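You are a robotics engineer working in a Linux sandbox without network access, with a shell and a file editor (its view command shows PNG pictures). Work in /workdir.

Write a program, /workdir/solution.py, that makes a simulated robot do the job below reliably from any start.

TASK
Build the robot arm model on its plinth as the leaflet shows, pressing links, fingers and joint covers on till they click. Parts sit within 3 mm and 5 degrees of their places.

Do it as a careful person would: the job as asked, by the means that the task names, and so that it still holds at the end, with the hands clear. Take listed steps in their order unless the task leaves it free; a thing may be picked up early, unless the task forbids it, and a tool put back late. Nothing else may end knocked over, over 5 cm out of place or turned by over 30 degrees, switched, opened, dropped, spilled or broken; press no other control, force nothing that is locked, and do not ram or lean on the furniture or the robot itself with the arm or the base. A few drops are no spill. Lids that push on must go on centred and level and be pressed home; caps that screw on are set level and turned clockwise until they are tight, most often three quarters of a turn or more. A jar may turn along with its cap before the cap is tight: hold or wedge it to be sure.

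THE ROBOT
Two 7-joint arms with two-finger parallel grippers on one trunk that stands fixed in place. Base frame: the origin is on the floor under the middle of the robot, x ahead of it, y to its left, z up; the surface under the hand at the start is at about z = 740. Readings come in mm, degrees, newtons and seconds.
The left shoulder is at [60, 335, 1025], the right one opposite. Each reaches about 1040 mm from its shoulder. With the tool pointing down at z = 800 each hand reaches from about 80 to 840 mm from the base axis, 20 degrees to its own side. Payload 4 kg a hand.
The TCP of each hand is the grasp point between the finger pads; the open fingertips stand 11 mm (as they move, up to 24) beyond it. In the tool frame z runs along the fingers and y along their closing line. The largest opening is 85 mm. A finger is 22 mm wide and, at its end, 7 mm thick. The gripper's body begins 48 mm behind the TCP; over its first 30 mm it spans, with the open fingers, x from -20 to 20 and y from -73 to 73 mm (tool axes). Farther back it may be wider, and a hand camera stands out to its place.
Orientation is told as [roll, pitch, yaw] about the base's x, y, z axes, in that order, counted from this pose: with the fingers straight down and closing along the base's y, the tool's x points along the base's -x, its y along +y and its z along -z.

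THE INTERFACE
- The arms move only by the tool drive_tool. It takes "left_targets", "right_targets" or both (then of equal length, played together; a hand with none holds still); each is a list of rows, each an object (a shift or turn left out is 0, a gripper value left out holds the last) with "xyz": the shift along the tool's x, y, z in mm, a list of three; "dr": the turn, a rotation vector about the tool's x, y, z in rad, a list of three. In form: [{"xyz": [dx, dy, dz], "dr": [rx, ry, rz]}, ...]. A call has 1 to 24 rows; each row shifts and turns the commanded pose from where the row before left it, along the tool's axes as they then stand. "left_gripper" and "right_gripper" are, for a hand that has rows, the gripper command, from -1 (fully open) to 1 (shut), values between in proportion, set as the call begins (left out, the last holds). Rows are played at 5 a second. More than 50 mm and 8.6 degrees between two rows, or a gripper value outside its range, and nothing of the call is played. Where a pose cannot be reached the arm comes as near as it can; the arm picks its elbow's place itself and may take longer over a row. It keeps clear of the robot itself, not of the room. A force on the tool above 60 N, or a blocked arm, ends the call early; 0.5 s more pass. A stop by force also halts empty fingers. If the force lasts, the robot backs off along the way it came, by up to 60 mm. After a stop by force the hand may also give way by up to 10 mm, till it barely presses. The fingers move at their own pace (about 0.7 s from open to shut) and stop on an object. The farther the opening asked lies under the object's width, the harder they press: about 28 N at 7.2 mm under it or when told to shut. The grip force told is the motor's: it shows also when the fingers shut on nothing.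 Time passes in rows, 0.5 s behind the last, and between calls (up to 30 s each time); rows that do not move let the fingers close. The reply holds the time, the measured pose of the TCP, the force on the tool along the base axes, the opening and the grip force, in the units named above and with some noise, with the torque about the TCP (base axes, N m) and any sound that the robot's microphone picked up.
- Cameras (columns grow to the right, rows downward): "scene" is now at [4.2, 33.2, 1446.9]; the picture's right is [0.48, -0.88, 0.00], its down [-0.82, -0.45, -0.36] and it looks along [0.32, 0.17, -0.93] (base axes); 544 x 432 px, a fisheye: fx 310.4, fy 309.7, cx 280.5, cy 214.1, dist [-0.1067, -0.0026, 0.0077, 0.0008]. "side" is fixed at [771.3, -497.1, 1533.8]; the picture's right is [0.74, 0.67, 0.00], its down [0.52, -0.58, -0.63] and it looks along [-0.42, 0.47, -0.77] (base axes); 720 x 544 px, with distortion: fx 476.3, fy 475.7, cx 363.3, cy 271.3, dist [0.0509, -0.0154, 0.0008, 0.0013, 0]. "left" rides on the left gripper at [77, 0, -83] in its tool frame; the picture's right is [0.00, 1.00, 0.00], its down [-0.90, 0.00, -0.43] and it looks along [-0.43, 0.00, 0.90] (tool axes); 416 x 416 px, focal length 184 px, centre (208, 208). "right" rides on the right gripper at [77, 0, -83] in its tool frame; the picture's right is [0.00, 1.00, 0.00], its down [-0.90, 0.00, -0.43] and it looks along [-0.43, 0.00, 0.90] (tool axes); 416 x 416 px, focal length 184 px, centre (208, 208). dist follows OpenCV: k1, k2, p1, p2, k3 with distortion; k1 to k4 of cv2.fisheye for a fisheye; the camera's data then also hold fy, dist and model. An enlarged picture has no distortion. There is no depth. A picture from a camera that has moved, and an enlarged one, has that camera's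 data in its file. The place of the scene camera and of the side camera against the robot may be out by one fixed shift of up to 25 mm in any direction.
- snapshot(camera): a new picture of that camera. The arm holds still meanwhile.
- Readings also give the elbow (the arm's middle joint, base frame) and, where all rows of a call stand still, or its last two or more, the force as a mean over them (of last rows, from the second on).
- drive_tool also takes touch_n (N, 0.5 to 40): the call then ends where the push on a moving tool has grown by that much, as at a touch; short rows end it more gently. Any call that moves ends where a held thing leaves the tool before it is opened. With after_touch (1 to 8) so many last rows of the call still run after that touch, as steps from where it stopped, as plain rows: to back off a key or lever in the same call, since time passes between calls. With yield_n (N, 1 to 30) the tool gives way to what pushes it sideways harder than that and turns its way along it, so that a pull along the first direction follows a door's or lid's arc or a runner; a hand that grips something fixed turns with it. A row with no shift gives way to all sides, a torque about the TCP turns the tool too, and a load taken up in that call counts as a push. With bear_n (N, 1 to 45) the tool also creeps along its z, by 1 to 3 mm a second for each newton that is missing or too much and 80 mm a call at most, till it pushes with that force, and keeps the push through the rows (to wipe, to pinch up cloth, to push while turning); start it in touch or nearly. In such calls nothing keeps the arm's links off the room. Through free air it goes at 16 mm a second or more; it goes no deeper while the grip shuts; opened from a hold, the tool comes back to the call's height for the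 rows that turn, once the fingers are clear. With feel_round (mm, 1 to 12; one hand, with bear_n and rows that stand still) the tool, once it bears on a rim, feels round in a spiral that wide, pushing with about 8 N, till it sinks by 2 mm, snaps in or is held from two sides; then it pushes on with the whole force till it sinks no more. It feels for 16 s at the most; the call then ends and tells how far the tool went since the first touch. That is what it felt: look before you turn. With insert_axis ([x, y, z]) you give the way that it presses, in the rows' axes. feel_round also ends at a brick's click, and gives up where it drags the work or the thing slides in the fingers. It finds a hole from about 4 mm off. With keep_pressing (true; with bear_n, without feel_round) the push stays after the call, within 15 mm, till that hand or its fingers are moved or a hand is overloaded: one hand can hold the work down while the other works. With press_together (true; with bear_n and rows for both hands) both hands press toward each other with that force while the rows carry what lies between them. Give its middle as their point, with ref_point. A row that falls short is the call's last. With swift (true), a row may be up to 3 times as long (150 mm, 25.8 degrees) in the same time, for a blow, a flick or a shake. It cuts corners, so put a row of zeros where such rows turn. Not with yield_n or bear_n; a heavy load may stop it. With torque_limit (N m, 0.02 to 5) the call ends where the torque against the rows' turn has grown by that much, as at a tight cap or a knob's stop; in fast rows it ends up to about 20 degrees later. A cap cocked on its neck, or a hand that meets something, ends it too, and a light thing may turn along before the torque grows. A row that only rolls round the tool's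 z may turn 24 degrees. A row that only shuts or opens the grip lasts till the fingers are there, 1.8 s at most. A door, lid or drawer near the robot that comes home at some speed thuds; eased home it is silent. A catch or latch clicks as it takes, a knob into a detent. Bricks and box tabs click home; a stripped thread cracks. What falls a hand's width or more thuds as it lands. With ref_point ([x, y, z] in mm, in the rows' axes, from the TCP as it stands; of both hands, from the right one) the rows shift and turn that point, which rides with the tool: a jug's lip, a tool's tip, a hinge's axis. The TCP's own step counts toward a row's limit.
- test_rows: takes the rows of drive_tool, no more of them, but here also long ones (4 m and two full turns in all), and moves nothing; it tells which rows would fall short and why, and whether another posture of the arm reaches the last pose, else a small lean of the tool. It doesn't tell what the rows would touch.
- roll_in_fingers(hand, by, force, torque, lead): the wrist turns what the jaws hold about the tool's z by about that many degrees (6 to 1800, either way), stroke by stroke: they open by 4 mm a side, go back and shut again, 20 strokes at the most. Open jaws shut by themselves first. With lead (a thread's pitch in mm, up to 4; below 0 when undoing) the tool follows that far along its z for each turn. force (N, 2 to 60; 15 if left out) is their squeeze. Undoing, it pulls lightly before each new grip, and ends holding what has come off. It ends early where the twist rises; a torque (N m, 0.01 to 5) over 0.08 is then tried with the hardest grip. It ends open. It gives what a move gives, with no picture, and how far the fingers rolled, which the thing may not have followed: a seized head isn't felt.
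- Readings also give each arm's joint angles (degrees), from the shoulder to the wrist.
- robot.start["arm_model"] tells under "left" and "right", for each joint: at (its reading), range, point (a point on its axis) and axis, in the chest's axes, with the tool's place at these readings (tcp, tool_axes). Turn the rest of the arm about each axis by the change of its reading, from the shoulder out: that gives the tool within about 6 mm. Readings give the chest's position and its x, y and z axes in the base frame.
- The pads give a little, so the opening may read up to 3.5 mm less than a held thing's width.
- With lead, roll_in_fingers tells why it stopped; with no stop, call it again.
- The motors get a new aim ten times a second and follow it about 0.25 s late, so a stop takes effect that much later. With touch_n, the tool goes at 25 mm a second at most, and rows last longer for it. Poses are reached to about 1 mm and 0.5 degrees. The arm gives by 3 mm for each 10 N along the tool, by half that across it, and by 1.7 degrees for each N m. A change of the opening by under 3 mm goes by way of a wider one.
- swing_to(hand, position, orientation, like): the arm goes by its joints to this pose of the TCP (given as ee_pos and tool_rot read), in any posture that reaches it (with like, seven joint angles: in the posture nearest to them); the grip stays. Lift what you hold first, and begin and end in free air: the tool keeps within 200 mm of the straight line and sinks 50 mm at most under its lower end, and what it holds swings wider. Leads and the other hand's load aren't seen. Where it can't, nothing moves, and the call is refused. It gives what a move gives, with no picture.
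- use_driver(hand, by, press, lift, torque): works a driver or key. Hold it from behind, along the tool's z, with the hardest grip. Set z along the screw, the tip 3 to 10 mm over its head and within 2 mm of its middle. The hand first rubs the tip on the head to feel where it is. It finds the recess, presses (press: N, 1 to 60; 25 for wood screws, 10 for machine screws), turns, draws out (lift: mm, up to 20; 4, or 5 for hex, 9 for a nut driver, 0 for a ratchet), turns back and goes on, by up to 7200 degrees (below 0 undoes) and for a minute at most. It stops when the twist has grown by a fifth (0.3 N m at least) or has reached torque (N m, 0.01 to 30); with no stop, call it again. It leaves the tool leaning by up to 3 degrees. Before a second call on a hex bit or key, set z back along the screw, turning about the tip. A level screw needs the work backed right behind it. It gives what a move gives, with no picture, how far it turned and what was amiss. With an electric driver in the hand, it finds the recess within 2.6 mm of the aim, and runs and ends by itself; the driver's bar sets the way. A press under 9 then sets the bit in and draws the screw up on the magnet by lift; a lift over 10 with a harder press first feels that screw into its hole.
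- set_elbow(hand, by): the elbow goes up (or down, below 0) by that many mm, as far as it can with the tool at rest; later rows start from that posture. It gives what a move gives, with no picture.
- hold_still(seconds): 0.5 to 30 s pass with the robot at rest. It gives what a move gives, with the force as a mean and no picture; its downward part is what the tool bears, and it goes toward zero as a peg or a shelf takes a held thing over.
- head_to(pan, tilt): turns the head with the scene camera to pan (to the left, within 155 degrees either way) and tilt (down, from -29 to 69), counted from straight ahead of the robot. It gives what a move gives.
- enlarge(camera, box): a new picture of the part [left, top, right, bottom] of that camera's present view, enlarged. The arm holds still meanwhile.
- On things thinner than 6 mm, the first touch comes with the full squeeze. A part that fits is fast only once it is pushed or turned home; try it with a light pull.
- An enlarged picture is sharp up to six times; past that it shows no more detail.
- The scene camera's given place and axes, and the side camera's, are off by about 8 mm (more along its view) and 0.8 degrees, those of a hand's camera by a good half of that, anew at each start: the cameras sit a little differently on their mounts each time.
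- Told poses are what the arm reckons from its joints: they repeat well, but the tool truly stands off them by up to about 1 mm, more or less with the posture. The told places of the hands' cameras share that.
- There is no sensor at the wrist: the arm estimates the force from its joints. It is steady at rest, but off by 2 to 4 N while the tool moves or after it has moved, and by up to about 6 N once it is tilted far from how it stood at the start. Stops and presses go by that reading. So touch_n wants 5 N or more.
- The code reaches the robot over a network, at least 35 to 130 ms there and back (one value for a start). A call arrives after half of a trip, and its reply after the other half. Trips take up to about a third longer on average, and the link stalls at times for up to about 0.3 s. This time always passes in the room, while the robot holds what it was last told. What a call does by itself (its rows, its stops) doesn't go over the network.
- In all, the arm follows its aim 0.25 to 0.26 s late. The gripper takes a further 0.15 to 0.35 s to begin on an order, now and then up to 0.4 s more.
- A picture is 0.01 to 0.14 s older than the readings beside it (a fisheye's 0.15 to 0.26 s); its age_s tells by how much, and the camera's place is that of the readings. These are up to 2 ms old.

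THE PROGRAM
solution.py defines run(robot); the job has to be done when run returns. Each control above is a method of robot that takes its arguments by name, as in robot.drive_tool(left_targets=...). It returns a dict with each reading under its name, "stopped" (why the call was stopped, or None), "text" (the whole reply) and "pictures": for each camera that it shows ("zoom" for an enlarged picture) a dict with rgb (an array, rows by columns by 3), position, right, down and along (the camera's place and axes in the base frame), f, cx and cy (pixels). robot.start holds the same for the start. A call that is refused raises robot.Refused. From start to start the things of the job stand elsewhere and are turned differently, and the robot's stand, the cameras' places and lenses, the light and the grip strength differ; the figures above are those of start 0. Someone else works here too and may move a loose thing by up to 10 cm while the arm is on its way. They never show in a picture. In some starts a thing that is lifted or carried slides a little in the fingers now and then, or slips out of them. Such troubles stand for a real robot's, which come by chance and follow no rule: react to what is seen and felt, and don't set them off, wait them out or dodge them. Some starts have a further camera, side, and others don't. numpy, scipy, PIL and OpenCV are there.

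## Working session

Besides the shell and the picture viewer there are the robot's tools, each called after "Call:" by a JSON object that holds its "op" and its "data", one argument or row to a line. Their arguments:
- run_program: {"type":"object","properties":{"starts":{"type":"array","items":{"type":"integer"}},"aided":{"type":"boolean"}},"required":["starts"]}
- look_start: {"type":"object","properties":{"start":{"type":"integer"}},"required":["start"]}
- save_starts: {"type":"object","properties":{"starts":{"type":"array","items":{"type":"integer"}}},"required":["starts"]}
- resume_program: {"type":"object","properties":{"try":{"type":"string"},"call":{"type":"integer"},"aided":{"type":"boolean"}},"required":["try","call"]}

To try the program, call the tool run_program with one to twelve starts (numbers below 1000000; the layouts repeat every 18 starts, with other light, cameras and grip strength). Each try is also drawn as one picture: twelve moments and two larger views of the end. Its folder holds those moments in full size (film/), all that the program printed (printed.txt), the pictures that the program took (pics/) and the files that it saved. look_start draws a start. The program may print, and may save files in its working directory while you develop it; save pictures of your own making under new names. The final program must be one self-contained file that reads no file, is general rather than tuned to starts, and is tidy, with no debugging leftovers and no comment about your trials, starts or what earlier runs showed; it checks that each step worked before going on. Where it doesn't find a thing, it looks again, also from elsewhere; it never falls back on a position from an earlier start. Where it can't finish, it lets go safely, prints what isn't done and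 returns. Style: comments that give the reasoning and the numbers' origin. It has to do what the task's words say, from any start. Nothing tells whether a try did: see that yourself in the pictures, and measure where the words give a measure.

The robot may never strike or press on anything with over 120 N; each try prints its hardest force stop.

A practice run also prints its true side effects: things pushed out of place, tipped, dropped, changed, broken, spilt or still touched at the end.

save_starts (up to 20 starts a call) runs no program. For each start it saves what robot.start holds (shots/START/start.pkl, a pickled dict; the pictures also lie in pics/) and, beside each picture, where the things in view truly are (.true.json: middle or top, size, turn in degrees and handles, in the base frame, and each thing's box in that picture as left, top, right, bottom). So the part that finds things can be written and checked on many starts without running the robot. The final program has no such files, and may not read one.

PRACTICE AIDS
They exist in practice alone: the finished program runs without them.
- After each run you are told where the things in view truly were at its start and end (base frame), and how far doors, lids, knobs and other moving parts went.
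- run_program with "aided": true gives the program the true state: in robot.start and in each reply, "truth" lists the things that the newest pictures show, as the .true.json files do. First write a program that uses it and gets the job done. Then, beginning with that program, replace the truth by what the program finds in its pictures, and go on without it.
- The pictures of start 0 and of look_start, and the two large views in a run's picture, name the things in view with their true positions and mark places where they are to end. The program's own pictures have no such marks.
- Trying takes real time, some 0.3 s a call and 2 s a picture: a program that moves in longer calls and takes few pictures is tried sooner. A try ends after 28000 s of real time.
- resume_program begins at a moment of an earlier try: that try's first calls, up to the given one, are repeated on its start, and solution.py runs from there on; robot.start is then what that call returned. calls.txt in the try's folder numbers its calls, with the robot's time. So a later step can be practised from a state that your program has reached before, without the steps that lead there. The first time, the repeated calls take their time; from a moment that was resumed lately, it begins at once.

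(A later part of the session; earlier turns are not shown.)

```bash
cd /workdir && cat src/h_look.py src/i_move.py
```

```text
# --------------------------------------------------------------------------------------
# Looking round
# --------------------------------------------------------------------------------------

class Surveyor:
    """Keeps the room's description true to what the cameras show."""

    def __init__(self, robot):
        self.rig, self.room = Rig(robot), Room()
        self.arms = (self.rig.left, self.rig.right)
        self.head_offset = np.zeros(3)      # from the head camera's told place to its real one

    def travel(self, arm, goal, q=None):
        Space(self.room, arm).travel(goal, q)

    def park(self, *arms):
        """High and to the side: out of the other arm's way and out of the head camera's view."""
        for arm in arms:
            goal = tool_pose((410, 465 * arm.chain.side, self.room.level + 320), (0, 0, 90 * arm.chain.side))
            if apart(arm.now(), goal)[0] > 10:
                self.travel(arm, goal)

    def overview(self):
        """The table from above, joined from six enlargements that overlap."""
        self.park(*self.arms)
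        if np.abs(np.subtract(self.rig.reading["head pan, tilt"], (0, 60))).max() > 1:
            self.rig.call("head_to", pan=0, tilt=60)
            self.rig.call("hold_still", seconds=0.5)        # its pictures are up to 0.26 s old
        tiles = [self.rig.call("enlarge", camera="scene", box=[u, v, u + 160, v + 160])["pictures"]["zoom"]
                 for v in (60, 195) for u in (60, 192, 324)]
        return top_view(tiles, self.head_offset)

    def map_tall_things(self):
        """Each hand looks ahead from where nothing can stand, from four places 3 cm apart."""
        points = []
        for arm in self.arms:
            side = arm.chain.side
            first = tool_pose((400, 130 * side, self.room.level + 310), (0, 50, 180))
            self.travel(arm, first)
            views = []
            for outward, up in ((0, 0), (30, 0), (60, 10), (60, 45)):
                arm.go(shift(0, outward * side, up) @ first, rest=2)
                views.append(arm.view())
            points.append(stereo_points(views))
            self.park(arm)
        self.room.tall = tall_things(np.vstack(points), self.room.level)

    def find_plinth(self, top):
        room = self.room
        T = next(plinth_sightings(top, room.level, room.tall), None)
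        if T is None:
            raise Trouble("the plinth is not to be seen")
        room.plinth = Thing(PLINTH, T)

    def survey(self):
        """Finds the plinth, and the parts that are not built in yet, from above."""
        room, top = self.room, self.overview()
        room.outline = table_outline(top, room.level)
        try:
            self.find_plinth(top)
        except Trouble:
            if not room.built:      # the model may hide its own label; it is then looked for by hand
                raise
        wanted = [step.kind for step in STEPS if step not in room.built]
        around = room.tall + [piece for thing in room.model() for piece in thing.pieces()]
        room.loose = []
        for _, thing in sightings(top, KINDS, room.level, around):
            if thing.kind in wanted and room.inside(thing.middle()) > 0:
                wanted.remove(thing.kind)
                room.loose.append(thing)
        room.low = low_things(top, room.level, room.tall + room.pieces())
        log('SURVEY', [(t.kind.name, *t.middle()[:2].round().tolist()) for t in room.loose], 'MISSING', [k.name for k in wanted], len(room.tall), len(room.low))  #DEV
        return top

    def camera_pose(self, arm, target, distance, yaw, lean, aside=(0, 0, 0)):
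        """The tool's pose for looking at the target; a lean of 25 degrees has the tool upright."""
        camera = (shift(target) @ turn(Z, yaw) @ turn(Y, -lean) @ pose(np.array([Y, X, -Z]).T)
                  @ shift(0, 0, -distance) @ shift(aside))
        return camera @ inv(arm.camera())

    def calibration_poses(self, arm, target):
        """Long shifts without a turn show how the camera is turned; turns show where it sits."""
        space = Space(self.room, arm)

        def reached(yaw, lean, asides=((0, 0, 0),)):
            poses = [self.camera_pose(arm, target, 230, yaw, lean, aside) for aside in asides]
            return [(T, q) for T in poses if (q := space.reach(T, 85, 35)) is not None]

        yaws = range(0, 360, 30)
        cross = ((0, 0, 20), (-130, 30, 0), (0, 170, -100), (130, 30, 0))
        chosen = max((reached(yaw, lean, cross) for lean in (25, 0, 48) for yaw in yaws), key=len)
        turned = [pair for lean in (25, -8, 52) for yaw in yaws for pair in reached(yaw, lean)]
        if len(chosen) < 3 or len(turned) < 4:
            raise Trouble(f"the {arm.name} camera cannot look at the plinth")
        for _ in range(4):
            unlike = [min(apart(T, other)[1] + 150 * np.linalg.norm(T[:3, 2] - other[:3, 2])
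                          for other, _ in chosen) for T, _ in turned]
            chosen.append(turned.pop(int(np.argmax(unlike))))
        return chosen[:-4] + sorted(chosen[-4:], key=lambda pair: abs(pair[1][6] - chosen[0][1][6]))

    def calibrate(self, arm):
        """Finds how the hand's camera really sits: the plinth's label has to come out at the same
        place from all sides. Returns the plinth's pose, which gives the table's height."""
        room, label, found = self.room, Thing(LABEL, self.room.plinth.T), []
        for T, q in self.calibration_poses(arm, label.middle()):
            self.travel(arm, T, q)
            arm.go(arm.aim, rest=1)
            if not found:           # the head camera's word is good to some 4 cm only
                view = arm.view(label.corners(), 90)
                label.T = next(plinth_sightings(view, room.level, room.tall, label.T), label.T)
            view = arm.view(label.corners(), 20)
            T, score = fit([Thing(LABEL)], label.T, [view], spread_of(8, (1, 1, 2)), 14.0)
            if score > 0.6:
                found.append((view, *match(view, T, LABEL, 0.5)[:3]))
        if len(found) < 6:
            raise Trouble("the plinth's label is not where it was")
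        prior = levelled(label.T, room.level)

        def misses(d):
            T, error, *arm_errors = map(from_six, d.reshape(-1, 6))
            return np.concatenate([
                np.sum((view.project(apply(prior @ T, points), view.told @ error @ own) - edges) * normals, 1)
                for own, (view, points, normals, edges) in zip(arm_errors, found)])

        # The plinth lies level; the mount is off by about 5 mm and 0.5 degrees, the arm by under 1 mm.
        spread = np.r_[spread_of(20, (0.02, 0.02, 5)), spread_of(6, 0.6), np.tile(spread_of(0.4, 0.07), len(found))]
        d = np.zeros(len(spread))
        for cut in (200, 50, 12, 4):
            d = solve_robustly(misses, d, spread, cut)
        log('CAL', arm.name, len(found), d[6:9], np.degrees(d[9:12]), 'level', round(room.level + d[2], 2), 'miss', np.percentile(np.abs(misses(d)), (50, 90)), 'own', np.abs(d / spread)[12:].reshape(-1, 6).max(0), check(self, Thing(PLINTH, prior @ from_six(d[:6]))), round(heading(prior @ from_six(d[:6])), 1))  #DEV
        if np.percentile(np.abs(misses(d)), 90) > 3 or np.abs(d / spread).max() > 6:
            raise Trouble("the views of the plinth's label disagree")
        arm.mount_error = from_six(d[6:12])
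        self.park(arm)
        return prior @ from_six(d[:6])

    def get_bearings(self):
        room, top = self.room, self.survey()
        T = self.calibrate(self.rig.right)
        room.plinth.T = levelled(T, room.level)
        T = self.calibrate(self.rig.left)
        room.level = T[2, 3]
        top = self.overview()
        self.find_plinth(top)
        seen, score = fit([Thing(LABEL)], room.plinth.T, [top], spread_of((5, 5, 30), (0.2, 0.2, 3)), 3.0)
        offset = self.head_offset + apply(T, LABEL.middle) - apply(seen, LABEL.middle)
        if score < 0.6 or np.linalg.norm(offset) > 70:
            raise Trouble("the cameras disagree about the plinth")
        self.head_offset = offset
        self.survey()
        log('BEARINGS', offset, room.level)  #DEV

    def look_at(self, arm, thing):
        """Sets a lying part's pose from the hand's camera; returns how far it was from the old one."""
        room, old = self.room, thing.T
        around = room.tall + [piece for other in room.model() if other is not thing for piece in other.pieces()]
        for margin in (22, 130):        # it may have been moved by up to 10 cm
            view = arm.view(thing.corners(), margin)
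            if thing is room.plinth:
                poses = list(plinth_sightings(view, room.level, room.tall, old))
            else:
                kinds = [kind for kind in KINDS if kind.colour == thing.kind.colour]
                twins = [other.middle() for other in room.loose if other.kind is thing.kind and other is not thing]
                poses = [seen.T for _, seen in sightings(view, kinds, room.level, around)
                         if seen.kind is thing.kind
                         and all(np.linalg.norm(seen.middle() - twin) > 15 for twin in twins)]
            if poses:
                thing.T = levelled(poses[0], room.level)
                if thing.kind in COVERS:
                    thing.T[:3, :3] = old[:3, :3]
                moved = np.linalg.norm(thing.corners() - apply(old, thing.kind.corners), axis=1).max()
                log('LOOK', thing.kind.name, margin, thing.middle(), round(heading(thing.T), 1), 'moved', round(moved, 1), check(self, thing))  #DEV
                return moved
        raise Trouble(f"the {thing.kind.name} is not where it was")

    def model_view(self, arm, points=None):
        """A picture of the model, or of these points of it; a held part hides some of it."""
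        if points is None:
            things = self.room.model()
            points = np.vstack([thing.corners() for thing in things[1:] or [Thing(LABEL, things[0].T)]])
        view = arm.view(points, 12)
        if arm.load:
            view.hidden += [apply(arm.now(), piece) for piece in arm.load.pieces()]
        return view

    def find_model(self, views, reach):
        """Sets the model's pose from the edges of its coloured parts, or of the label before any.

        The post stands loose in its hole and leans by some 2 degrees under the parts' weight. The
        plinth's frame is taken to lean with it, so that the seats keep their places in that frame.
        """
        room, foot = self.room, shift(*HOLE, PLINTH.thick - 10)
        parts = [Thing(step.kind, inv(foot) @ step.seat) for step in room.built if step.kind not in COVERS]
        around = [piece for thing in room.loose + room.model() for piece in thing.pieces()
                  if thing in room.loose or thing.kind in COVERS]
        if parts:
            around.append(apply(room.plinth.T @ STEPS[0].seat, TENON))
        spread = spread_of((6, 6, 2), (1.5, 0.6, 2) if parts else (0.15, 0.15, 2))
        parts = parts or [Thing(LABEL, inv(foot))]
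        T, score = fit(parts, room.plinth.T @ foot, views, spread, reach, around,
                       levelled(room.plinth.T @ foot, room.level + foot[2, 3]))
        log('MODEL', len(views), round(score, 2), (T @ inv(foot))[:3, 3], np.degrees(rotvec(inv(levelled(T, 0)) @ T))[:2], round(heading(T), 2), check(self, Thing(parts[-1].kind if room.built else PLINTH, T @ parts[-1].T)))  #DEV
        show('model', views, [Thing(p.kind, T @ p.T) for p in parts], around)  #DEV
        if score < 0.45:
            raise Trouble("the model is not where it was")
        room.plinth.T = T @ inv(foot)

    def find_load(self, arm):
        """Sets the held part's pose in the tool. It may slide and spin between the pads, no more."""
        load, tool = arm.load, arm.now()
        view = arm.view(apply(tool, load.corners()), 10)
        around = [piece for thing in self.room.things() for piece in thing.pieces()
                  if thing.kind.colour == load.kind.colour]
        T, score = fit([load], tool, [view], spread_of((2, 1, 2), (0.3, 2, 0.7)), 5.0, around)
        log('LOAD', load.kind.name, round(score, 2), (d := to_six(inv(tool) @ T))[:3], np.degrees(d[3:]), check(self, Thing(load.kind, T @ load.T)))  #DEV
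        show('load', [view], [Thing(load.kind, T @ load.T)], around)  #DEV
        if score > 0.5:
            load.T = inv(tool) @ T @ load.T
        return score > 0.5

    def views_of(self, spot, radius):
        """Pictures of a spot from four sides, taken from well over whatever may stand there."""
        room, choices = self.room, []
        points = room.points()
        points = points[points[:, 2] > spot[2] + 12]
        for arm in self.arms:
            space, poses = Space(room, arm, alone=True), []
            for lean, yaw in itertools.product((35, 52, -20), range(0, 360, 30)):
                T = self.camera_pose(arm, spot, 290 if lean > 40 else 240, yaw, lean)
                eye = (T @ arm.camera())[:3, 3]
                if to_segment(points, spot, eye).min(initial=99) > 12 and (q := space.reach(T, 85, 25)) is not None:
                    poses.append((unit(eye - spot), T, q))
            chosen = poses[:1]
            while 0 < len(chosen) < 4:
                chosen.append(min(poses, key=lambda new: max(new[0] @ old[0] for old in chosen)))
            if chosen:
                choices.append((np.var([way for way, _, _ in chosen], axis=0).sum(), arm, chosen))
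        if not choices:
            return []
        _, arm, chosen = max(choices, key=lambda choice: choice[0])
        self.park(self.other(arm))
        views = []
        for _, T, q in sorted(chosen, key=lambda pose: pose[2][6]):
            self.travel(arm, T, q)
            arm.go(arm.aim, opening=85)
            views.append(arm.view(spot[None], radius))
        return views

    def other(self, arm):
        return self.rig.left if arm is self.rig.right else self.rig.right


# --------------------------------------------------------------------------------------
# Picking parts up and moving them about the table
# --------------------------------------------------------------------------------------

HOVER = 70.0        # mm over a grip: the camera's axis crosses the tool's 78 mm beyond the TCP
EMPTY = 5.0         # the thinnest grip is 11 mm, and the pads give 3.5 mm
LIFT = 45.0         # clears the highest lying part, the post with its 31 mm


class Handler(Surveyor):
    def grip_posture(self, space, T, hold, least):
        """The joint angles for coming down on a part at T with that gap to all else, or None."""
        grip = T @ hold.G
        q = space.reach(grip, hold.opening, least, at_table=True)
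        above = None if q is None else space.chain.refine(shift(0, 0, HOVER) @ grip, q)
        if above is not None and space.chain.within(above, 0.7) and space.gap(above, hold.opening) >= least:
            return q
        return None

    def can_grip(self, *arguments):
        return self.grip_posture(*arguments) is not None

    def come_near(self, arm, goal, away):
        """Goes to a pose that is shifted away from the goal, in the posture that leads to it."""
        start, q = shift(away) @ goal, arm.chain.solve(goal)
        self.travel(arm, start, None if q is None else arm.chain.refine(start, q))

    def take(self, arm, thing, hold, lift=LIFT):
        """Looks at a part from close by and picks it up. False if it lay elsewhere: plan anew."""
        room = self.room
        self.park(self.other(arm))
        self.come_near(arm, thing.T @ hold.G, HOVER * Z)
        arm.go(arm.aim, opening=hold.opening)
        if self.look_at(arm, thing) > 14:
            return False
        grip, space = thing.T @ hold.G, Space(room, arm, but=[thing])
        if space.reach(grip, hold.opening, 2, at_table=True) is None:
            return False
        arm.settle(shift(0, 0, thing.kind.thick + 4) @ grip, within=0.6)
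        stop = arm.move(grip, touch_n=9, rest=1)
        if stop and arm.now()[2, 3] > grip[2, 3] + 1.5:
            raise Trouble(f"the fingers met something on the way down to the {thing.kind.name}")
        arm.grip(0)
        if not max(hold.width - 8, EMPTY) < arm.opening() < hold.width + 3:
            arm.grip(hold.opening)
            raise Trouble(f"the fingers missed the {thing.kind.name}")
        arm.load = Thing(thing.kind, inv(arm.now()) @ thing.T)
        arm.load.T[1, 3] = inv(hold.G)[1, 3]        # the jaws centre it
        arm.hold = hold
        if thing is room.plinth:
            room.plinth = None
        else:
            room.loose.remove(thing)
        arm.go(shift(0, 0, lift) @ arm.aim, step=15)
        self.check_load(arm)
        return True

    def check_load(self, arm):
        if arm.opening() < EMPTY:
            name, arm.load = arm.load.kind.name, None
            raise Trouble(f"the {name} slipped out of the fingers")

    def put(self, arm, T):
        """Lays the held part down at T."""
        grip = T @ inv(arm.load.T)
        self.come_near(arm, grip, LIFT * Z)
        self.check_load(arm)
        return self.set_down(arm, grip)

    def set_down(self, arm, grip):
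        room, kind = self.room, arm.load.kind
        arm.move(grip, touch_n=9, rest=1)
        self.check_load(arm)
        thing = Thing(kind, levelled(arm.now() @ arm.load.T, room.level))
        arm.grip(arm.hold.opening)
        arm.load = None
        if kind is PLINTH:
            room.plinth = thing
        else:
            room.loose.append(thing)
        arm.go(shift(0, 0, HOVER) @ arm.aim, step=20)
        self.look_at(arm, thing)
        return thing

    def plan_carry(self, thing, places):
        """An arm, a hold and a place: as early a place as can be, with the wrist turning little."""
        spaces = [Space(self.room, arm, but=[thing], alone=True) for arm in self.arms]
        for least in (10, 3):
            for _, holds in itertools.groupby(carrying_holds(thing.kind), lambda hold: abs(hold.lean)):
                picks = [(space, hold, q) for hold in holds for space in spaces
                         if (q := self.grip_posture(space, thing.T, hold, least)) is not None]
                for T in itertools.islice(places(thing), 300) if picks else ():
                    ways = [(np.abs(q - end).max() + 100 * hold.rank, space.arm, hold) for space, hold, q in picks
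                            if (end := self.grip_posture(space, T, hold, 8)) is not None]
                    if ways:
                        return *min(ways, key=lambda way: way[0])[1:], T
        raise Trouble(f"no hand can move the {thing.kind.name} to a good place")

    def carry(self, thing, places):
        """Moves a part to one of places(thing)."""
        for _ in range(4):
            arm, hold, T = self.plan_carry(thing, places)
            log('CARRY', thing.kind.name, arm.name, hold.side, hold.lean, thing.middle(), '->', apply(T, thing.kind.middle), round(heading(inv(thing.T) @ T)))  #DEV
            if self.take(arm, thing, hold):
                return self.put(arm, T)
        raise Trouble(f"the {thing.kind.name} does not stay where it was seen")

    def free_places(self, thing, keep_off=()):
        """Poses for the part, pegs up, with room all round: the near and the roomy ones first."""
        room, kind = self.room, thing.kind
        taken = cKDTree(np.vstack([room.points(but=[thing]), *(other.points() for other in keep_off)])[:, :2])
        spots = box(range(270, 720, 25), range(-300, 400, 25), (room.level,))
        edge = np.array([room.inside(spot) for spot in spots]) - kind.radius
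        rim, found = hull(kind.points[:, :2]), []
        rim = np.vstack([np.linspace(a, b, 1 + int(np.linalg.norm(b - a) / 8))
                         for a, b in zip(rim, np.roll(rim, -1, 0))] + [kind.middle[:2]])
        for yaw in [0] if kind in COVERS else range(-135, 181, 45):
            T = turn(Z, heading(thing.T) + yaw) @ shift(-kind.middle * (1, 1, 0))
            gap = np.minimum(edge, taken.query(spots[:, None, :2] + rim @ T[:2, :2].T + T[:2, 3])[0].min(1))
            cost = np.linalg.norm(spots - thing.middle(), axis=1) - 5 * np.minimum(gap, 50) + abs(yaw) / 2
            found += [(c, shift(spot) @ T) for c, spot in zip(cost[gap > 18], spots[gap > 18])]
        return [T for _, T in sorted(found, key=lambda pair: pair[0])]
```

```bash
cd /workdir && cat src/j_build.py; cat tmp/x.py tmp/x2.py tmp/ed.py lib.py replay.py
```

```text
# --------------------------------------------------------------------------------------
# Building
#
# The pegs stand level and the plinth is light: a push on a peg would tip it over. So the model
# is set sideways to the robot, the left hand presses each part on, and the right hand backs the
# joint from behind with its shut fingers.
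# --------------------------------------------------------------------------------------

def brace_pose(step):
    """The helper's pose in the plinth's frame: pointing 20 degrees down, which keeps its wrist
    high, with the upper edge of the fingertips on the joint's axis."""
    back = step.backing.seat
    x, y, _ = apply(inv(back), step.seat[:3, 3])
    return back @ shift(x, y, 0) @ turn(Z, 90) @ turn(Y, -20) @ shift(-11, 0, -tip_length(0))


def look_poses(step):
    """The presser's two poses (plinth's frame) from which the held part does not hide its seat."""
    if step.host is None:       # the label shows only from well back
        away, aside = 30 * Z - 160 * Y, 85 * X
    else:
        away = (12 * Z if step.hold.lean else 0) - (55 if step.kind is LARGE else 42) * Y
        aside = (40 + 0.65 * step.hold.width) * (X if abs(np.sin(np.radians(step.hold.side))) > 0.7 else Z)
    return [shift(away + side * aside) @ step.seat @ step.hold.G for side in (1, -1)]


def swept_gap(way, points):
    """The least level distance from the points to the plinth at any of these poses."""
    outside = np.abs([apply(inv(T), points)[:, :2] for T in way]) - (75, 56)
    return np.linalg.norm(np.maximum(outside, 0), axis=2).min(initial=np.inf)


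class Builder(Handler):
    def __init__(self, robot):
        super().__init__(robot)
        self.presser, self.helper = self.arms
        self.site, self.oriented = None, False

    def whole_model(self, T):
        return [Thing(PLINTH, T), *(Thing(step.kind, T @ step.seat) for step in STEPS)]

    def workable(self, T):
        """Whether both arms reach all their poses, clear of all else, with the plinth at T."""
        room = self.room
        spaces = [Space(room, arm, but=room.things(), alone=True) for arm in self.arms]
        for step in STEPS:
            seated = T @ step.seat @ step.hold.G
            q = spaces[0].reach(seated, step.hold.width, 12)
            if q is None:
                return False
            for look in look_poses(step):
                k = self.presser.chain.refine(T @ look, q)
                if k is None or not self.presser.chain.within(k, 0.4) or spaces[0].gap(k, step.hold.width) < 12:
                    return False
            if step.backing and spaces[1].reach(T @ brace_pose(step), 0, 12) is None:
                return False
        return True

    def way_to(self, T):
        """The plinth's poses from where it stands to T, at most 12 mm and 6 degrees apart."""
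        start = levelled(self.room.plinth.T, self.room.level)
        move, yaw = T[:3, 3] - start[:3, 3], heading(inv(start) @ T)
        n = int(max(np.linalg.norm(move) / 12, abs(yaw) / 6)) + 1
        return [shift(move * k / n) @ start @ turn(Z, yaw * k / n) for k in range(n + 1)]

    def in_the_way(self, way):
        """The loose parts within 15 mm of the plinth's way."""
        return [thing for thing in self.room.loose if swept_gap(way, thing.points()[::4]) < 15]

    def choose_site(self):
        """A pose for the plinth with its label to the left hand, about midway between the arms."""
        room, sites = self.room, []
        fixed = room.points(but=room.things())
        fixed = fixed[fixed[:, 2] < room.level + 50]
        least = min(15, swept_gap([room.plinth.T], fixed) - 2)
        if abs(heading(room.plinth.T)) > 170 and least > 10 and self.workable(room.plinth.T):
            return levelled(room.plinth.T, room.level)
        for x, y, yaw in itertools.product(range(440, 660, 20), range(-150, 200, 20), (180, 172, 188)):
            T = shift(x, y, room.level) @ turn(Z, yaw)
            way = self.way_to(T)
            on_table = min(map(room.inside, apply(T, box((-75, 75), (-56, 56), (0,))))) > 30
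            if on_table and swept_gap(way, fixed) > least:
                sites.append((np.hypot(x - 510, 0.6 * (y + 10)) + 4 * abs(yaw - 180) + 50 * len(self.in_the_way(way)), T))
        for _, T in sorted(sites, key=lambda site: site[0]):
            if self.workable(T):
                return T
        raise Trouble("there is no room to build the model")

    def handy_places(self, thing):
        """Poses in which the presser could pick the part up even beside the finished model."""
        step = next(step for step in STEPS if step.kind is thing.kind)
        model = self.whole_model(self.site)
        space = Space(self.room, self.presser, but=[thing], more=model, alone=True)
        swept = [Thing(PLINTH, T) for T in self.way_to(self.site)[::2]]
        for T in self.free_places(thing, model + swept):
            if any(self.can_grip(space, spun, step.hold, 16) for spun in self.spins(thing.kind, T)):
                yield T

    @staticmethod
    def spins(kind, T):
        """A round cover may be taken as turned any way."""
        if kind not in COVERS:
            return [T]
        return [shift(T[:3, 3]) @ turn(Z, yaw) for yaw in (0, 30, -30, 60, -60, 90, -90, 120, -120, 150, -150, 180)]

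    def slide_plinth(self, way):
        """Takes the plinth as far along the way as one grip allows. It is heavy for a grip at its
        edge, so it is kept 3 mm over the table."""
        room, options = self.room, []
        for hold, arm in itertools.product(carrying_holds(PLINTH), self.arms):
            space = Space(room, arm, but=[room.plinth], alone=True)
            q, reached = self.grip_posture(space, way[0], hold, 8), 0
            while q is not None and reached < len(way):
                q = arm.chain.refine(way[reached] @ hold.G, q)
                if q is None or not arm.chain.within(q, 0.9) or space.gap(q, hold.opening) < 8:
                    break
                reached += 1
            options.append((reached, arm, hold))
        reached, arm, hold = max(options, key=lambda option: option[0])
        log('SLIDE', arm.name, hold.side, hold.lean, reached, len(way))  #DEV
        if reached < 2:
            raise Trouble("no hand can move the plinth")
        if not self.take(arm, room.plinth, hold, lift=3):
            raise Trouble("the plinth is not where it was")
        grips = [T @ inv(arm.load.T) for T in way[1:reached]]
        arm.go(*(shift(0, 0, 3) @ grip for grip in grips))
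        self.set_down(arm, grips[-1])

    def set_up_plinth(self):
        room = self.room
        self.site = self.choose_site()
        log('SITE', self.site[:3, 3], heading(self.site))  #DEV
        for _ in range(14):
            distance, angle = apart(room.plinth.T, self.site)
            if distance < 8 and angle < 3:
                return
            way = self.way_to(self.site)
            if blocking := self.in_the_way(way):
                self.carry(blocking[0], self.handy_places)
            else:
                self.slide_plinth(way)
        raise Trouble("the plinth does not get to where it can be worked on")

    def pick_up(self, step):
        """Takes the step's part with the presser; first has it laid handier if that is needed."""
        room = self.room
        for _ in range(6):
            things = [thing for thing in room.loose if thing.kind is step.kind]
            if not things:
                raise Trouble(f"the {step.name} is not to be seen")
            for thing in things:
                space = Space(room, self.presser, but=[thing], alone=True)
                T = next((T for T in self.spins(thing.kind, thing.T) if self.can_grip(space, T, step.hold, 7)), None)
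                if T is not None:
                    thing.T = T
                    if self.take(self.presser, thing, step.hold):
                        return
                    break
            else:
                self.carry(max(things, key=lambda thing: thing.T[1, 3]), self.handy_places)
        raise Trouble(f"the {step.name} cannot be picked up")

    def brace(self, step):
        """Sets the helper's shut fingertips 1 mm behind the joint; the post rocks that far."""
        arm, goal = self.helper, self.room.plinth.T @ brace_pose(step)
        back = self.room.plinth.T[:3, 1]
        if arm.opening() > 3:
            arm.grip(0)
        if apart(arm.now(), goal)[0] > 40:
            self.come_near(arm, goal, 30 * back)
        arm.settle(shift(5 * back) @ goal, within=0.7, step=10)
        arm.go(shift(-4 * back) @ arm.aim, rest=1, step=2)

    def unbrace(self, step):
        if step.backing:
            self.helper.go(shift(25 * self.room.plinth.T[:3, 1]) @ self.helper.aim, step=10)

    def measure(self, step, order):
        """Looks at the seat from both sides, and at the held part."""
        room, arm, views, seen = self.room, self.presser, [], False
        for look in look_poses(step)[::order]:
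            arm.go(room.plinth.T @ look, rest=1, step=25)
            self.check_load(arm)
            seen = self.find_load(arm) or seen
            views.append(self.model_view(arm))
            if len(room.built) > 1:
                views.append(self.model_view(arm, apply(room.plinth.T @ step.seat, box((-28, 28), (-28, 28), (0,)))))
        if not seen:
            raise Trouble(f"the {step.name} cannot be made out in the fingers")
        self.find_model(views, 6.0)

    def press(self, step):
        """Pushes the held part home, in short steps, till it clicks. Tells whether it did."""
        room, arm = self.room, self.presser
        seated = room.plinth.T @ step.seat @ inv(arm.load.T)
        way = room.plinth.T[:3, :3] @ step.way
        before = shift(-way * (step.depth + 3)) @ seated
        arm.go(shift(-way * 15) @ before, step=25)
        arm.settle(before, step=8)
        self.check_load(arm)
        start, idle = arm.aim, arm.force()
        self.rig.heard = ""
        for depth in [step.depth / 2 + 3, *np.arange(step.depth + 2, step.depth + 16, 1.5)]:
            stop = arm.move(shift(way * depth) @ start, step=2, rest=2)
            push, short = (idle - arm.force()) @ way, (seated[:3, 3] - arm.now()[:3, 3]) @ way
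            log('PRESS', round(depth - step.depth - 3, 1), 'short', round(short, 1), 'push', round(push, 1), self.rig.heard.split(), 'side', apply(inv(room.plinth.T @ step.seat), apply(arm.now(), arm.load.T[:3, 3])))  #DEV
            if "snap" in self.rig.heard or (step.host is None and abs(short) < 3.5 and push > 7):
                arm.move(shift(way * min(depth, step.depth + 3)) @ start, step=2)
                return True
            if stop or push > (14 if short < 2 else 8):
                break
        arm.go(start, step=3, touch_n=12)
        return False

    def let_go(self, step):
        arm = self.presser
        arm.grip(step.hold.width + 9)
        arm.load = None
        arm.go(arm.aim @ shift(0, 0, -20), step=8)
        self.unbrace(step)
        arm.go(arm.aim @ shift(0, 0, -50), step=20, rest=1)

    def build(self, step):
        room, arm = self.room, self.presser
        self.pick_up(step)
        seated = room.plinth.T @ step.seat @ step.hold.G
        self.come_near(arm, seated, (room.plinth.T @ look_poses(step)[0] - seated)[:3, 3])
        self.check_load(arm)
        for order in (1, -1, 1):
            self.measure(step, order)
            if step.backing:
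                self.brace(step)
            if self.press(step):
                break
            self.unbrace(step)
        else:
            raise Trouble(f"the {step.name} does not go home")
        self.let_go(step)
        room.built.append(step)
        self.find_model([self.model_view(arm)], 6.0)

    def work(self):
        room = self.room
        if self.oriented:
            self.survey()
        else:
            self.park(*self.arms)
            self.map_tall_things()
            self.get_bearings()
            self.oriented = True
        if not room.built:
            self.set_up_plinth()
        for step in STEPS[len(room.built):]:
            log('STEP', step.name)  #DEV
            self.build(step)
        self.park(*self.arms)

    def recover(self):
        """After trouble: draws the hands back, and lays down what they still hold."""
        for arm in self.arms:
            arm.aim = arm.now()
            if arm.load and (arm.load.kind is PLINTH or arm.opening() < EMPTY):
                arm.grip(arm.hold.opening)
                arm.load = None
            if arm.now()[2, 3] < self.room.level + 230:
                arm.move(arm.aim @ shift(0, 0, -50), step=10)
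        for arm in self.arms:
            if arm.load:
                thing = Thing(arm.load.kind, levelled(arm.now(), self.room.level))
                space = Space(self.room, arm, alone=True)
                T = next(T for T in self.handy_places(thing) if self.can_grip(space, T, arm.hold, 8))
                self.put(arm, T)
def run(robot):
    import traceback
    global B; B=b=Builder(robot); last=None
    try:
        for _ in range(8):
            try:
                b.work(); print('done'); return
            except Trouble as t:
                print(len(b.room.built),str(t)[:70]); log('TROUBLE',t)
                if str(t)==last and 'left the tool' not in last: return
                last=str(t); b.recover()
    except Exception:
        print(traceback.format_exc()[-400:])
def drop(b,thing,rng,mode):
    """dev: picks a part and lets it fall turned."""
    room=b.room; kind=thing.kind
    holds=[h for h in carrying_holds(kind) if (abs(h.lean)==35)==(mode=='down') and abs(h.lean) in (0,35)]
    for arm,hold in sorted(itertools.product(b.arms,holds),key=lambda _:rng.random()):
        S=Space(room,arm,but=[thing],alone=True)
        if not b.can_grip(S,thing.T,hold,6): continue
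        if mode=='plinth': spots=[apply(room.plinth.T,(rng.uniform(-60,60),rng.uniform(-50,20),0)) for _ in range(20)]
        else: spots=[apply(T,kind.middle) for T in b.free_places(thing)[:60:3]]
        for spot in spots:
            for _ in range(25):
                R=turn(Z,rng.uniform(0,360))@turn(X,dict(down=rng.uniform(135,150),side=rng.uniform(80,100),plinth=rng.choice([0,90]))[mode])@turn(Z,rng.choice([0,90,180,270])+(0 if kind not in (UPPER,FORE) else -direction(kind.middle)))
                T=shift(spot[0],spot[1],room.level+rng.uniform(90,130))@R@shift(-kind.middle)
                q=S.reach(T@hold.G,85,14,load=Thing(kind,inv(hold.G)))
                if q is None: continue
                if not b.take(arm,thing,hold): return None
                b.travel(arm,T@hold.G,q); arm.grip(85); arm.load=None
                arm.go(shift(0,0,70)@arm.aim@shift(0,0,-50)); b.park(arm)
                return spot
def truly(b,kind,spot):
    b.rig.call('snapshot',camera='scene')
    tr=[t for t in b.rig.truth if _NAMES.get(t['name']) is kind]
    return min(tr,key=lambda t:np.linalg.norm(spot-t['centre'])) if tr else None
def run(robot):
    import traceback
    global B; B=b=Builder(robot); room=b.room
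    rng=np.random.default_rng(int(abs(robot.start['left_ee_pos'][0])*10))
    b.park(*b.arms); b.map_tall_things(); b.get_bearings()
    for n,thing in enumerate(sorted(room.loose,key=lambda t:-t.kind.radius)):
        try:
            mode='plinth' if thing.kind is MEDIUM else rng.choice(['down','side'])
            spot=drop(b,thing,rng,mode)
            if spot is None: log('NODROP',thing.kind.name,mode); continue
            t=truly(b,thing.kind,spot); log('DROP',thing.kind.name,mode,spot,t)
            c=np.array(t['centre'])
            guess=np.r_[c[:2]+rng.uniform(-10,10,2),room.level+12]
            views=b.views_of(guess,thing.kind.radius+35)
            dump('ex%d'%n,dict(views=[vd(v) for v in views],kind=thing.kind.name,truth=t,spot=guess,level=room.level,things=[(o.kind.name,o.T) for o in room.things()]))
            if mode!='plinth':
                room.low.append(c+box(*[(-thing.kind.radius,thing.kind.radius)]*2,(-10,t['foot_top_z'][1]-c[2] if 'foot_top_z' in t else 20)))
            b.park(*b.arms)
        except Trouble as e:
            log('TROUBLE',e); b.recover(); b.park(*b.arms)
        except Exception: print(traceback.format_exc()[-300:]); return
    top=b.overview(); dump('top',dict(view=vd(top),truth=b.rig.truth,tall=room.tall,plinth=room.plinth.T,level=room.level))
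def sub(f,a,b):
    f='/workdir/src/'+f+'.py'; s=open(f).read(); assert s.count(a)==1,(f,s.count(a),a); open(f,'w').write(s.replace(a,b))
def between(f,a,b,new):
    """replace from the start of a up to the start of b (None: end of file)"""
    f='/workdir/src/'+f+'.py'; s=open(f).read(); assert s.count(a)==1,(f,s.count(a),a); i=s.index(a); j=len(s) if b is None else s.index(b,i+1); open(f,'w').write(s[:i]+new+s[j:])
import glob
exec(''.join(open(f).read() for f in sorted(glob.glob('/workdir/src/[a-y]_*.py'))))
import pickle,time
from mont import mont
np.set_printoptions(precision=2,suppress=True,linewidth=170)
def mkview(d,err=None): return View(d,d['err'] if err is None else err,d['hidden'])
def overlay(v,T,k,around=(),reach=0.6):
    im=(255*(v.rgb[...,::-1]/255)**.7).astype(np.uint8).copy(); S=2
    im=cv2.resize(im,None,fx=S,fy=S,interpolation=cv2.INTER_CUBIC)
    pts,_=rim_points(v,T,k,around)
    for u in v.project(apply(T,pts)): cv2.circle(im,tuple(np.round((u*S+.5)*16).astype(int).tolist()),24,(0,0,255),-1,cv2.LINE_AA,4)
    p,n,e,_=match(v,T,k,reach,around)
    if len(p):
      r=np.sum((v.project(apply(T,p))-e)*n,1)
      for u,x in zip(e,r): cv2.circle(im,tuple(np.round((u*S+.5)*16).astype(int).tolist()),20,(0,255,255) if abs(x)<1 else (255,0,255),-1,cv2.LINE_AA,4)
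    return im
NAMES={"model plinth":PLINTH,"shoulder post":POST,"upper arm link":UPPER,"forearm link":FORE,"gripper body":BODY,"gripper finger":FINGER,"large joint cover":LARGE,"medium joint cover":MEDIUM,"small joint cover":SMALL}
def truth_things(truth):
    return [Thing(NAMES[t['name']],shift(t['centre'][0],t['centre'][1],740)@turn(Z,t['yaw'])@shift(-NAMES[t['name']].middle*(1,1,0))) for t in truth if t['name'] in NAMES]
def draw(v,things,im=None,col=(0,0,255)):
    im=v.rgb[...,::-1].astype(np.uint8).copy() if im is None else im
    for t in things:
        for p in t.pieces(): cv2.polylines(im,[cv2.convexHull(np.round(v.project(p)).astype(np.int32))],True,col,1)
    return im
import json
def loadpic(f):
    f=f[:-4] if f.endswith('.png') else f
    d=json.load(open(f+'.json')); d['rgb']=cv2.imread(f+'.png')[...,::-1].copy(); return d
def log(*a): print(*a)
def check(*a): return ''
def show(*a): pass
"""replay.py RUN [main.py]: runs src offline on a run's recorded replies, till the calls differ."""
import sys,pickle,os,cv2,numpy as np,glob
class End(BaseException): pass
class Replay:
    class Refused(Exception): pass
    def __init__(s,run,stop=None):
        s.recs=[]; s.stop=stop
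        with open(run+'/rec.pkl','rb') as f:
            while True:
                try: s.recs.append(pickle.load(f))
                except EOFError: break
        s.start=s.dec(s.recs[0][2]); s.k=0
    def dec(s,r): return dict(r,pictures={k:dict(p,rgb=cv2.imdecode(p['rgb'],1)) for k,p in r['pictures'].items()})
    def __getattr__(s,name):
        def f(**a):
            s.k+=1
            if s.k>=len(s.recs) or s.recs[s.k][0]!=name or s.k==s.stop: raise End('call %d: %s vs %s'%(s.k,name,s.recs[s.k][0] if s.k<len(s.recs) else 'end'))
            r=s.recs[s.k][2]
            if isinstance(r,str): raise s.Refused(r)
            return s.dec(r)
        return f
def replay(run,main=None,stop=None):
    R=Replay(os.path.abspath(run),stop)
    src=''.join(open(f).read() for f in sorted(glob.glob('/workdir/src/[a-y]_*.py')))+open('/workdir/src/dbg.py').read()+open(main or '/workdir/tmp/x.py').read()
    os.system('rm -rf /tmp/rp; mkdir -p /tmp/rp'); os.chdir('/tmp/rp'); open('s.py','w').write(src)
    g={'__name__':'s'}; exec(compile(src,'/tmp/rp/s.py','exec'),g); g['_rec']=lambda *a:None
    fr={}
    try: g['run'](R)
    except End as e:
        print('END',e); tb=e.__traceback__
        while tb: fr[tb.tb_frame.f_code.co_name]=dict(tb.tb_frame.f_locals); tb=tb.tb_next
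    os.chdir('/workdir'); return g,fr
if __name__=='__main__': replay(*sys.argv[1:])
```

```bash
cd /workdir && cat tmp/t.py; ls runs runs/016_start2 runs/019_start6 | head -120; ls runs/016_start2/pics | tail -30
```

```text
from lib import *
KN={k.name:k for k in (PLINTH,*KINDS)}
d=pickle.load(open('runs/019_start6/ex0.pkl','rb')); kind=KN[d['kind']]; views=[mkview(v) for v in d['views']]
things=[Thing(KN[n],T) for n,T in d['things']]
around=[p for t in things if t.kind is not PLINTH for p in t.pieces()]
planes=[]; t0=time.time()
for v in views:
    hidden=v.mask([*v.hidden,*around],3); 
    m=colour_mask(v,kind.colour,v.scale(d['spot']))&(1-v.mask([*v.hidden,*around],1))
    blob=max(blobs(m,10),key=len); planes+=tangent_planes(v,blob,hidden)
ps=poses_between(kind,np.array(planes)); print(time.time()-t0,len(planes))
for T in ps:
    T2,s=fit([Thing(kind)],T,views,spread_of(4,5),3.0,around); t=Thing(kind,T2); print(round(s,2),round(t.tilt()),t.middle(),t.corners()[:,2].min(),apart(T,T2))
print(time.time()-t0,d['truth'])
for k in KINDS:
  for R in (turn(X,180),turn(X,90),turn(Y,90)):
    T=shift(500,0,740-apply(R,k.corners)[:,2].min())@R; t0=time.time(); ps=pinches(Thing(k,T))
    best={}
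    for g in ps:
        a=slant(-g.G[:3,2])
        if undersides(T@g.G,g.opening)[2:].min()<745: continue
        for be in (0,30,45,60,75,90):
            P=tipped(k,g,be)@g.G; u=undersides(P,g.opening)
            if slant(-P[:3,2])<=STEEPEST and u[:2].min()>-4 and u[2:].min()>0: best[be]=best.get(be,0)+1
    print(k.name,round(Thing(k,T).tilt()),len(ps),sorted(best.items()),round(time.time()-t0,1))
runs:
002_start0
003_start0
004_start0
005_start0
006_start0
007_start0
008_start0
009_start0
009_start11
009_start14
009_start4
009_start9
010_start0
011_start0
012_start0
012_start1
013_start0
013_start1
014_start1
014_start2
015_start1
015_start2
015_start3
016_start2
016_start3
016_start5
017_start2
017_start4
017_start5
017_start6
018_start0
018_start1
018_start10
018_start3
018_start4
018_start7
018_start8
018_start9
019_start2
019_start6
019_start8

runs/016_start2:
calls.txt
film
film.png
log.txt
pics
printed.txt
rec.pkl
solution.py
v001_load_189.jpg
v001_load_189.pkl
v002_load_192.jpg
v002_load_192.pkl
v003_model_193.jpg
v003_model_193.pkl
v004_model_206.jpg
v004_model_206.pkl
v005_load_232.jpg
v005_load_232.pkl
v006_load_235.jpg
v006_load_235.pkl
v007_model_236.jpg
v007_model_236.pkl
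v008_model_255.jpg
v008_model_255.pkl
v009_load_273.jpg
v009_load_273.pkl
v010_load_277.jpg
v010_load_277.pkl
v011_model_279.jpg
v011_model_279.pkl
v012_model_293.jpg
v012_model_293.pkl
v013_load_310.jpg
v013_load_310.pkl
v014_load_314.jpg
v014_load_314.pkl
v015_model_316.jpg
v015_model_316.pkl
v016_model_337.jpg
v016_model_337.pkl
v017_load_355.jpg
v017_load_355.pkl
v018_load_359.jpg
v018_load_359.pkl
v019_model_361.jpg
v019_model_361.pkl
v020_load_378.jpg
v020_load_378.pkl
v021_load_382.jpg
v021_load_382.pkl
v022_model_384.jpg
v022_model_384.pkl
v023_model_402.jpg
v023_model_402.pkl
v024_load_435.jpg
v024_load_435.pkl
v025_load_439.jpg
v025_load_439.pkl
v026_model_441.jpg
v026_model_441.pkl
v027_model_462.jpg
v027_model_462.pkl

runs/019_start6:
calls.txt
ex0.pkl
ex7.pkl
film
film.png
log.txt
pics
printed.txt
rec.pkl
solution.py
top.pkl
429_zoom.json
429_zoom.png
430_zoom.json
430_zoom.png
449_zoom.json
449_zoom.png
455_zoom.json
455_zoom.png
465_zoom.json
465_zoom.png
473_zoom.json
473_zoom.png
484_zoom.json
484_zoom.png
485_zoom.json
485_zoom.png
486_zoom.json
486_zoom.png
488_zoom.json
488_zoom.png
489_zoom.json
489_zoom.png
490_zoom.json
490_zoom.png
512_zoom.json
512_zoom.png
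519_zoom.json
519_zoom.png
520_zoom.json
520_zoom.png
```

View /workdir/start0/pics/000_side.png

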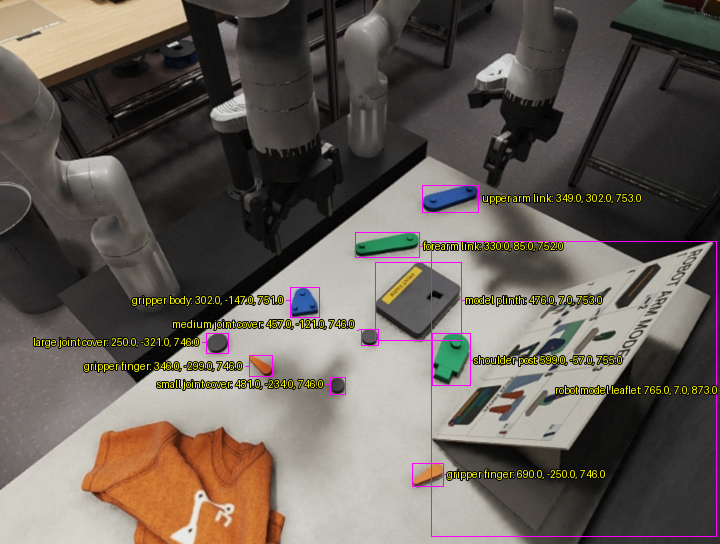

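```bash
cd /workdir && PYTHONPATH=. python tmp/t.py 2>&1 | tail -40
```

```text
Traceback (most recent call last):
  File "/workdir/tmp/t.py", line 1, in <module>
    from lib import *
  File "/workdir/lib.py", line 2, in <module>
    exec(''.join(open(f).read() for f in sorted(glob.glob('/workdir/src/[a-y]_*.py'))))
    ~~~~^^^^^^^^^^^^^^^^^^^^^^^^^^^^^^^^^^^^^^^^^^^^^^^^^^^^^^^^^^^^^^^^^^^^^^^^^^^^^^^
  File "<string>", line 3, in <module>
ModuleNotFoundError: No module named 'cv2'
```

```bash
cd /workdir && grep -v '^   #' runs/018_start1/log.txt | cut -c1-170 | head -70; grep -h TROUBLE runs/018*/log.txt | cut -c1-200
```

```text
SURVEY [('finger', 623.0, -192.0), ('forearm', 608.0, 353.0), ('gripper body', 452.0, -107.0), ('finger', 383.0, -112.0), ('large cover', 312.0, -165.0), ('medium cover',
CAL right 8 [1.16 1.28 2.7 ] [ 0.01  0.29 -0.08] level 740.06 miss [0.09 0.25] own [0.58 0.5  0.2  0.58 0.43 0.15] TRUTH d [-0.6  0.4  0.1] yaw -144.0 tilt 0 -143.9
CAL left 8 [ 1.96 -1.99 -1.59] [-0.06 -0.01 -0.09] level 740.24 miss [0.13 0.29] own [0.55 0.31 0.18 0.22 0.61 0.2 ] TRUTH d [0.2 0.8 0.2] yaw -144.0 tilt 0 -143.9
SURVEY [('upper arm', 451.0, 332.0), ('gripper body', 444.0, -93.0), ('finger', 620.0, -180.0), ('forearm', 602.0, 376.0), ('finger', 375.0, -98.0), ('large cover', 303.0
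BEARINGS [-13.83  15.22  12.02] 740.2365112745305
SITE [540.    30.   740.24] 180.0
SLIDE left 0 0 8 8
LOOK plinth 22 [545.37  97.01 753.24] -143.9 moved 0.6 TRUTH d [0.4 1.  0.2] yaw -144.0 tilt 0
LOOK plinth 22 [539.83  30.07 753.24] -179.9 moved 1.3 TRUTH d [-0.2  0.1  0.2] yaw -180.0 tilt 0
STEP shoulder post
LOOK shoulder post 22 [351.26  45.26 750.24] -103.4 moved 0.6 TRUTH d [-0.7  0.3  0.7] yaw -103.0 tilt 0
LOAD shoulder post 0.99 [-0.9   0.44  0.73] [-0.09 -0.19 -0.11] TRUTH d [-0.6  0.2 -1. ] yaw -180.0 tilt 90
LOAD shoulder post 0.97 [ 0.16  0.19 -0.3 ] [0.23 0.03 0.08] TRUTH d [-0.8 -0.4 -1.5] yaw -179.0 tilt 90
MODEL 2 1.0 [538.61  29.8  740.05] [ 0.25 -0.13] 179.76 TRUTH d [-1.4 -0.1  0.1] yaw -180.0 tilt 0
PRESS -10.0 short 10.1 push 2.3 [] side [-0.49 10.05 -0.29]
PRESS -1.0 short 1.2 push 2.1 [] side [-0.47  1.15 -0.15]
PRESS 0.5 short -0.0 push 1.6 [] side [-0.47 -0.05  0.05]
PRESS 2.0 short -1.2 push 4.9 [] side [-0.67 -1.21 -0.24]
PRESS 3.5 short -1.2 push 6.6 [] side [-0.81 -1.21 -0.24]
PRESS 5.0 short -1.2 push 8.2 [] side [-0.77 -1.17 -0.24]
MODEL 1 0.89 [539.87  30.07 739.02] [-0.2   0.02] 179.78 TRUTH d [-0.2  0.3 -1.1] yaw -180.0 tilt 90
STEP upper arm
LOOK upper arm 22 [451.48 333.09 748.24] 134.9 moved 1.4 TRUTH d [0.5 0.1 0.2] yaw 135.0 tilt 0
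LOAD upper arm 0.87 [-0.31  0.01 -0.23] [ 0.02 -0.4  -0.35] TRUTH d [-0.7 -0.1 -0.5] yaw 180.0 tilt 89
LOAD upper arm 0.79 [-0.37  0.13  0.23] [-0.06  0.27  0.03] TRUTH d [-0.1  0.  -0.5] yaw 180.0 tilt 89
MODEL 2 0.84 [539.57  29.81 739.08] [0.23 0.08] 179.8 TRUTH d [-0.6  0.5 -0.9] yaw -180.0 tilt 90
PRESS -5.5 short 6.0 push 1.2 [] side [-0.26 -0.3   6.06]
PRESS -1.0 short 1.2 push 0.9 [] side [-0.38 -0.12  1.26]
PRESS 0.5 short -0.1 push 2.5 [] side [-0.53  0.26 -0.04]
PRESS 2.0 short -0.7 push 3.8 [] side [-0.59  0.67 -0.65]
PRESS 3.5 short -0.8 push 7.2 ['snap'] side [-0.65  0.36 -0.72]
MODEL 1 0.72 [540.04  29.27 738.83] [1.27 0.14] 179.4 TRUTH d [-0.8  0.6 -1. ] yaw 180.0 tilt 91
STEP forearm
LOOK forearm 22 [602.5  377.12 747.24] -76.7 moved 1.7 TRUTH d [-0.5  0.1 -0.3] yaw -77.0 tilt 0
LOAD forearm 0.78 [2.07 1.01 0.13] [ 0.1  -1.19 -0.12] TRUTH d [-0.9 -0.8 -0.2] yaw 179.0 tilt 91
LOAD forearm 0.83 [ 0.45 -0.22 -0.44] [ 0.07 -0.16  0.06] TRUTH d [-2.  -0.2 -0.1] yaw 179.0 tilt 91
MODEL 4 0.87 [540.17  28.72 738.95] [1.39 0.19] 178.94 TRUTH d [-0.7  0.1 -0.9] yaw 180.0 tilt 91
PRESS -5.0 short 6.5 push 2.8 [] side [-0.15 -0.02  6.48]
PRESS -1.0 short 4.2 push 5.9 [] side [-0.74  0.37  4.18]
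PRESS 0.5 short -0.1 push 1.6 ['snap'] side [ 0.18  0.18 -0.14]
MODEL 1 0.91 [539.46  27.72 738.25] [1.95 0.06] -178.9 TRUTH d [-1.  -0.7 -1.2] yaw -180.0 tilt 92
STEP gripper body
LOOK gripper body 22 [443.93 -93.66 747.24] -165.2 moved 0.9 TRUTH d [-0.1  0.3  0.2] yaw -165.0 tilt 0
LOAD gripper body 1.0 [-0.13 -0.63  0.13] [-0.28  0.35 -0.02] TRUTH d [-1.6 -0.1 -0.6] yaw -179.0 tilt 92
LOAD gripper body 0.99 [0.1  0.09 0.19] [ 0.1  -0.16 -0.13] TRUTH d [-1.4 -0.1 -0.8] yaw -179.0 tilt 92
MODEL 4 0.94 [539.47  27.99 738.69] [2.1  0.16] -179.98 TRUTH d [-1.   0.  -0.9] yaw -180.0 tilt 92
PRESS -4.5 short 4.4 push -1.2 [] side [-0.53  0.47  4.35]
PRESS -1.0 short 0.9 push -0.6 [] side [-0.43  0.34  0.85]
PRESS 0.5 short -0.7 push 0.2 [] side [-0.43  0.38 -0.75]
PRESS 2.0 short -1.6 push 1.5 [] side [-0.7   0.78 -1.64]
PRESS 3.5 short -2.0 push 2.3 ['snap'] side [-0.63  0.81 -2.15]
MODEL 1 0.76 [538.77  27.58 738.61] [ 2.18 -0.01] -179.35 TRUTH d [-1.6 -1.3  0. ] yaw -180.0 tilt 92
STEP inner finger
LOOK finger 22 [375.09 -98.95 746.24] 156.4 moved 0.9 TRUTH d [0.1 0.  0.2] yaw 156.0 tilt 0
LOAD finger 1.0 [-1.    0.16  0.24] [-0.07  0.09  0.28] TRUTH d [ 0.  -0.3 -1.5] yaw -179.0 tilt 92
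LOAD finger 0.97 [ 0.63  0.21 -1.21] [-0.01  0.57  0.06] TRUTH d [-1.   1.4 -0.3] yaw -179.0 tilt 92
MODEL 4 0.92 [539.72  29.07 738.55] [2.01 0.16] 179.83 TRUTH d [-0.7  0.4 -0.1] yaw -180.0 tilt 92
PRESS -4.0 short 4.3 push -0.5 [] side [0.42 0.13 4.32]
PRESS -1.0 short 1.3 push 0.6 [] side [-0.03  0.03  1.33]
PRESS 0.5 short 0.1 push 2.5 [] side [0.16 0.39 0.11]
PRESS 2.0 short -0.3 push 2.8 ['snap'] side [ 0.22  0.72 -0.29]
MODEL 1 0.88 [539.39  28.32 738.19] [2.08 0.04] 179.86 TRUTH d [-0.6 -0.5 -0.7] yaw -180.0 tilt 92
STEP outer finger
CARRY finger right 90 0 [ 619.87 -179.94  746.17] -> [ 570.   -125.    746.24] 0
LOOK finger 22 [ 619.34 -180.27  746.24] -98.7 moved 0.7 TRUTH d [-0.7 -0.3  0.2] yaw -99.0 tilt 0
TROUBLE right arm: stopped (right hand): the held thing left the tool; the commanded pose is now the measured one
SURVEY [('finger', 645.0, -182.0), ('large cover', 303.0, -153.0), ('medium cover', 409.0, 204.0), ('small cover', 507.0, -200.0)] MISSING [] 1 1
STEP outer finger
CARRY finger right 270 0 [ 645.48 -181.59  746.15] -> [ 570.   -125.    746.24] 0
LOOK finger 22 [ 645.23 -181.94  746.24] -96.5 moved 0.5 TRUTH d [-0.8  0.1  0.2] yaw -97.0 tilt 0
TROUBLE right arm: stopped in row 4 (right hand): the held thing left the tool; the commanded pose is now the measured one
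TROUBLE left arm: stopped (left hand): the held thing left the tool; the commanded pose is now the measured one
TROUBLE the finger slipped out of the fingers
TROUBLE right arm: stopped (right hand): the held thing left the tool; the commanded pose is now the measured one
TROUBLE right arm: stopped (right hand): the held thing left the tool; the commanded pose is now the measured one
TROUBLE left arm: stopped (left hand): the held thing left the tool; the commanded pose is now the measured one
TROUBLE left arm: stopped (left hand): the held thing left the tool; the commanded pose is now the measured one
TROUBLE left arm: stopped (left hand): the held thing left the tool; the commanded pose is now the measured one
TROUBLE the finger slipped out of the fingers
TROUBLE left arm: stopped (left hand): the held thing left the tool; the commanded pose is now the measured one
TROUBLE the outer finger is not to be seen
TROUBLE the outer finger is not to be seen
TROUBLE no hand can move the finger to a good place
TROUBLE the outer finger is not to be seen
TROUBLE the outer finger is not to be seen
```

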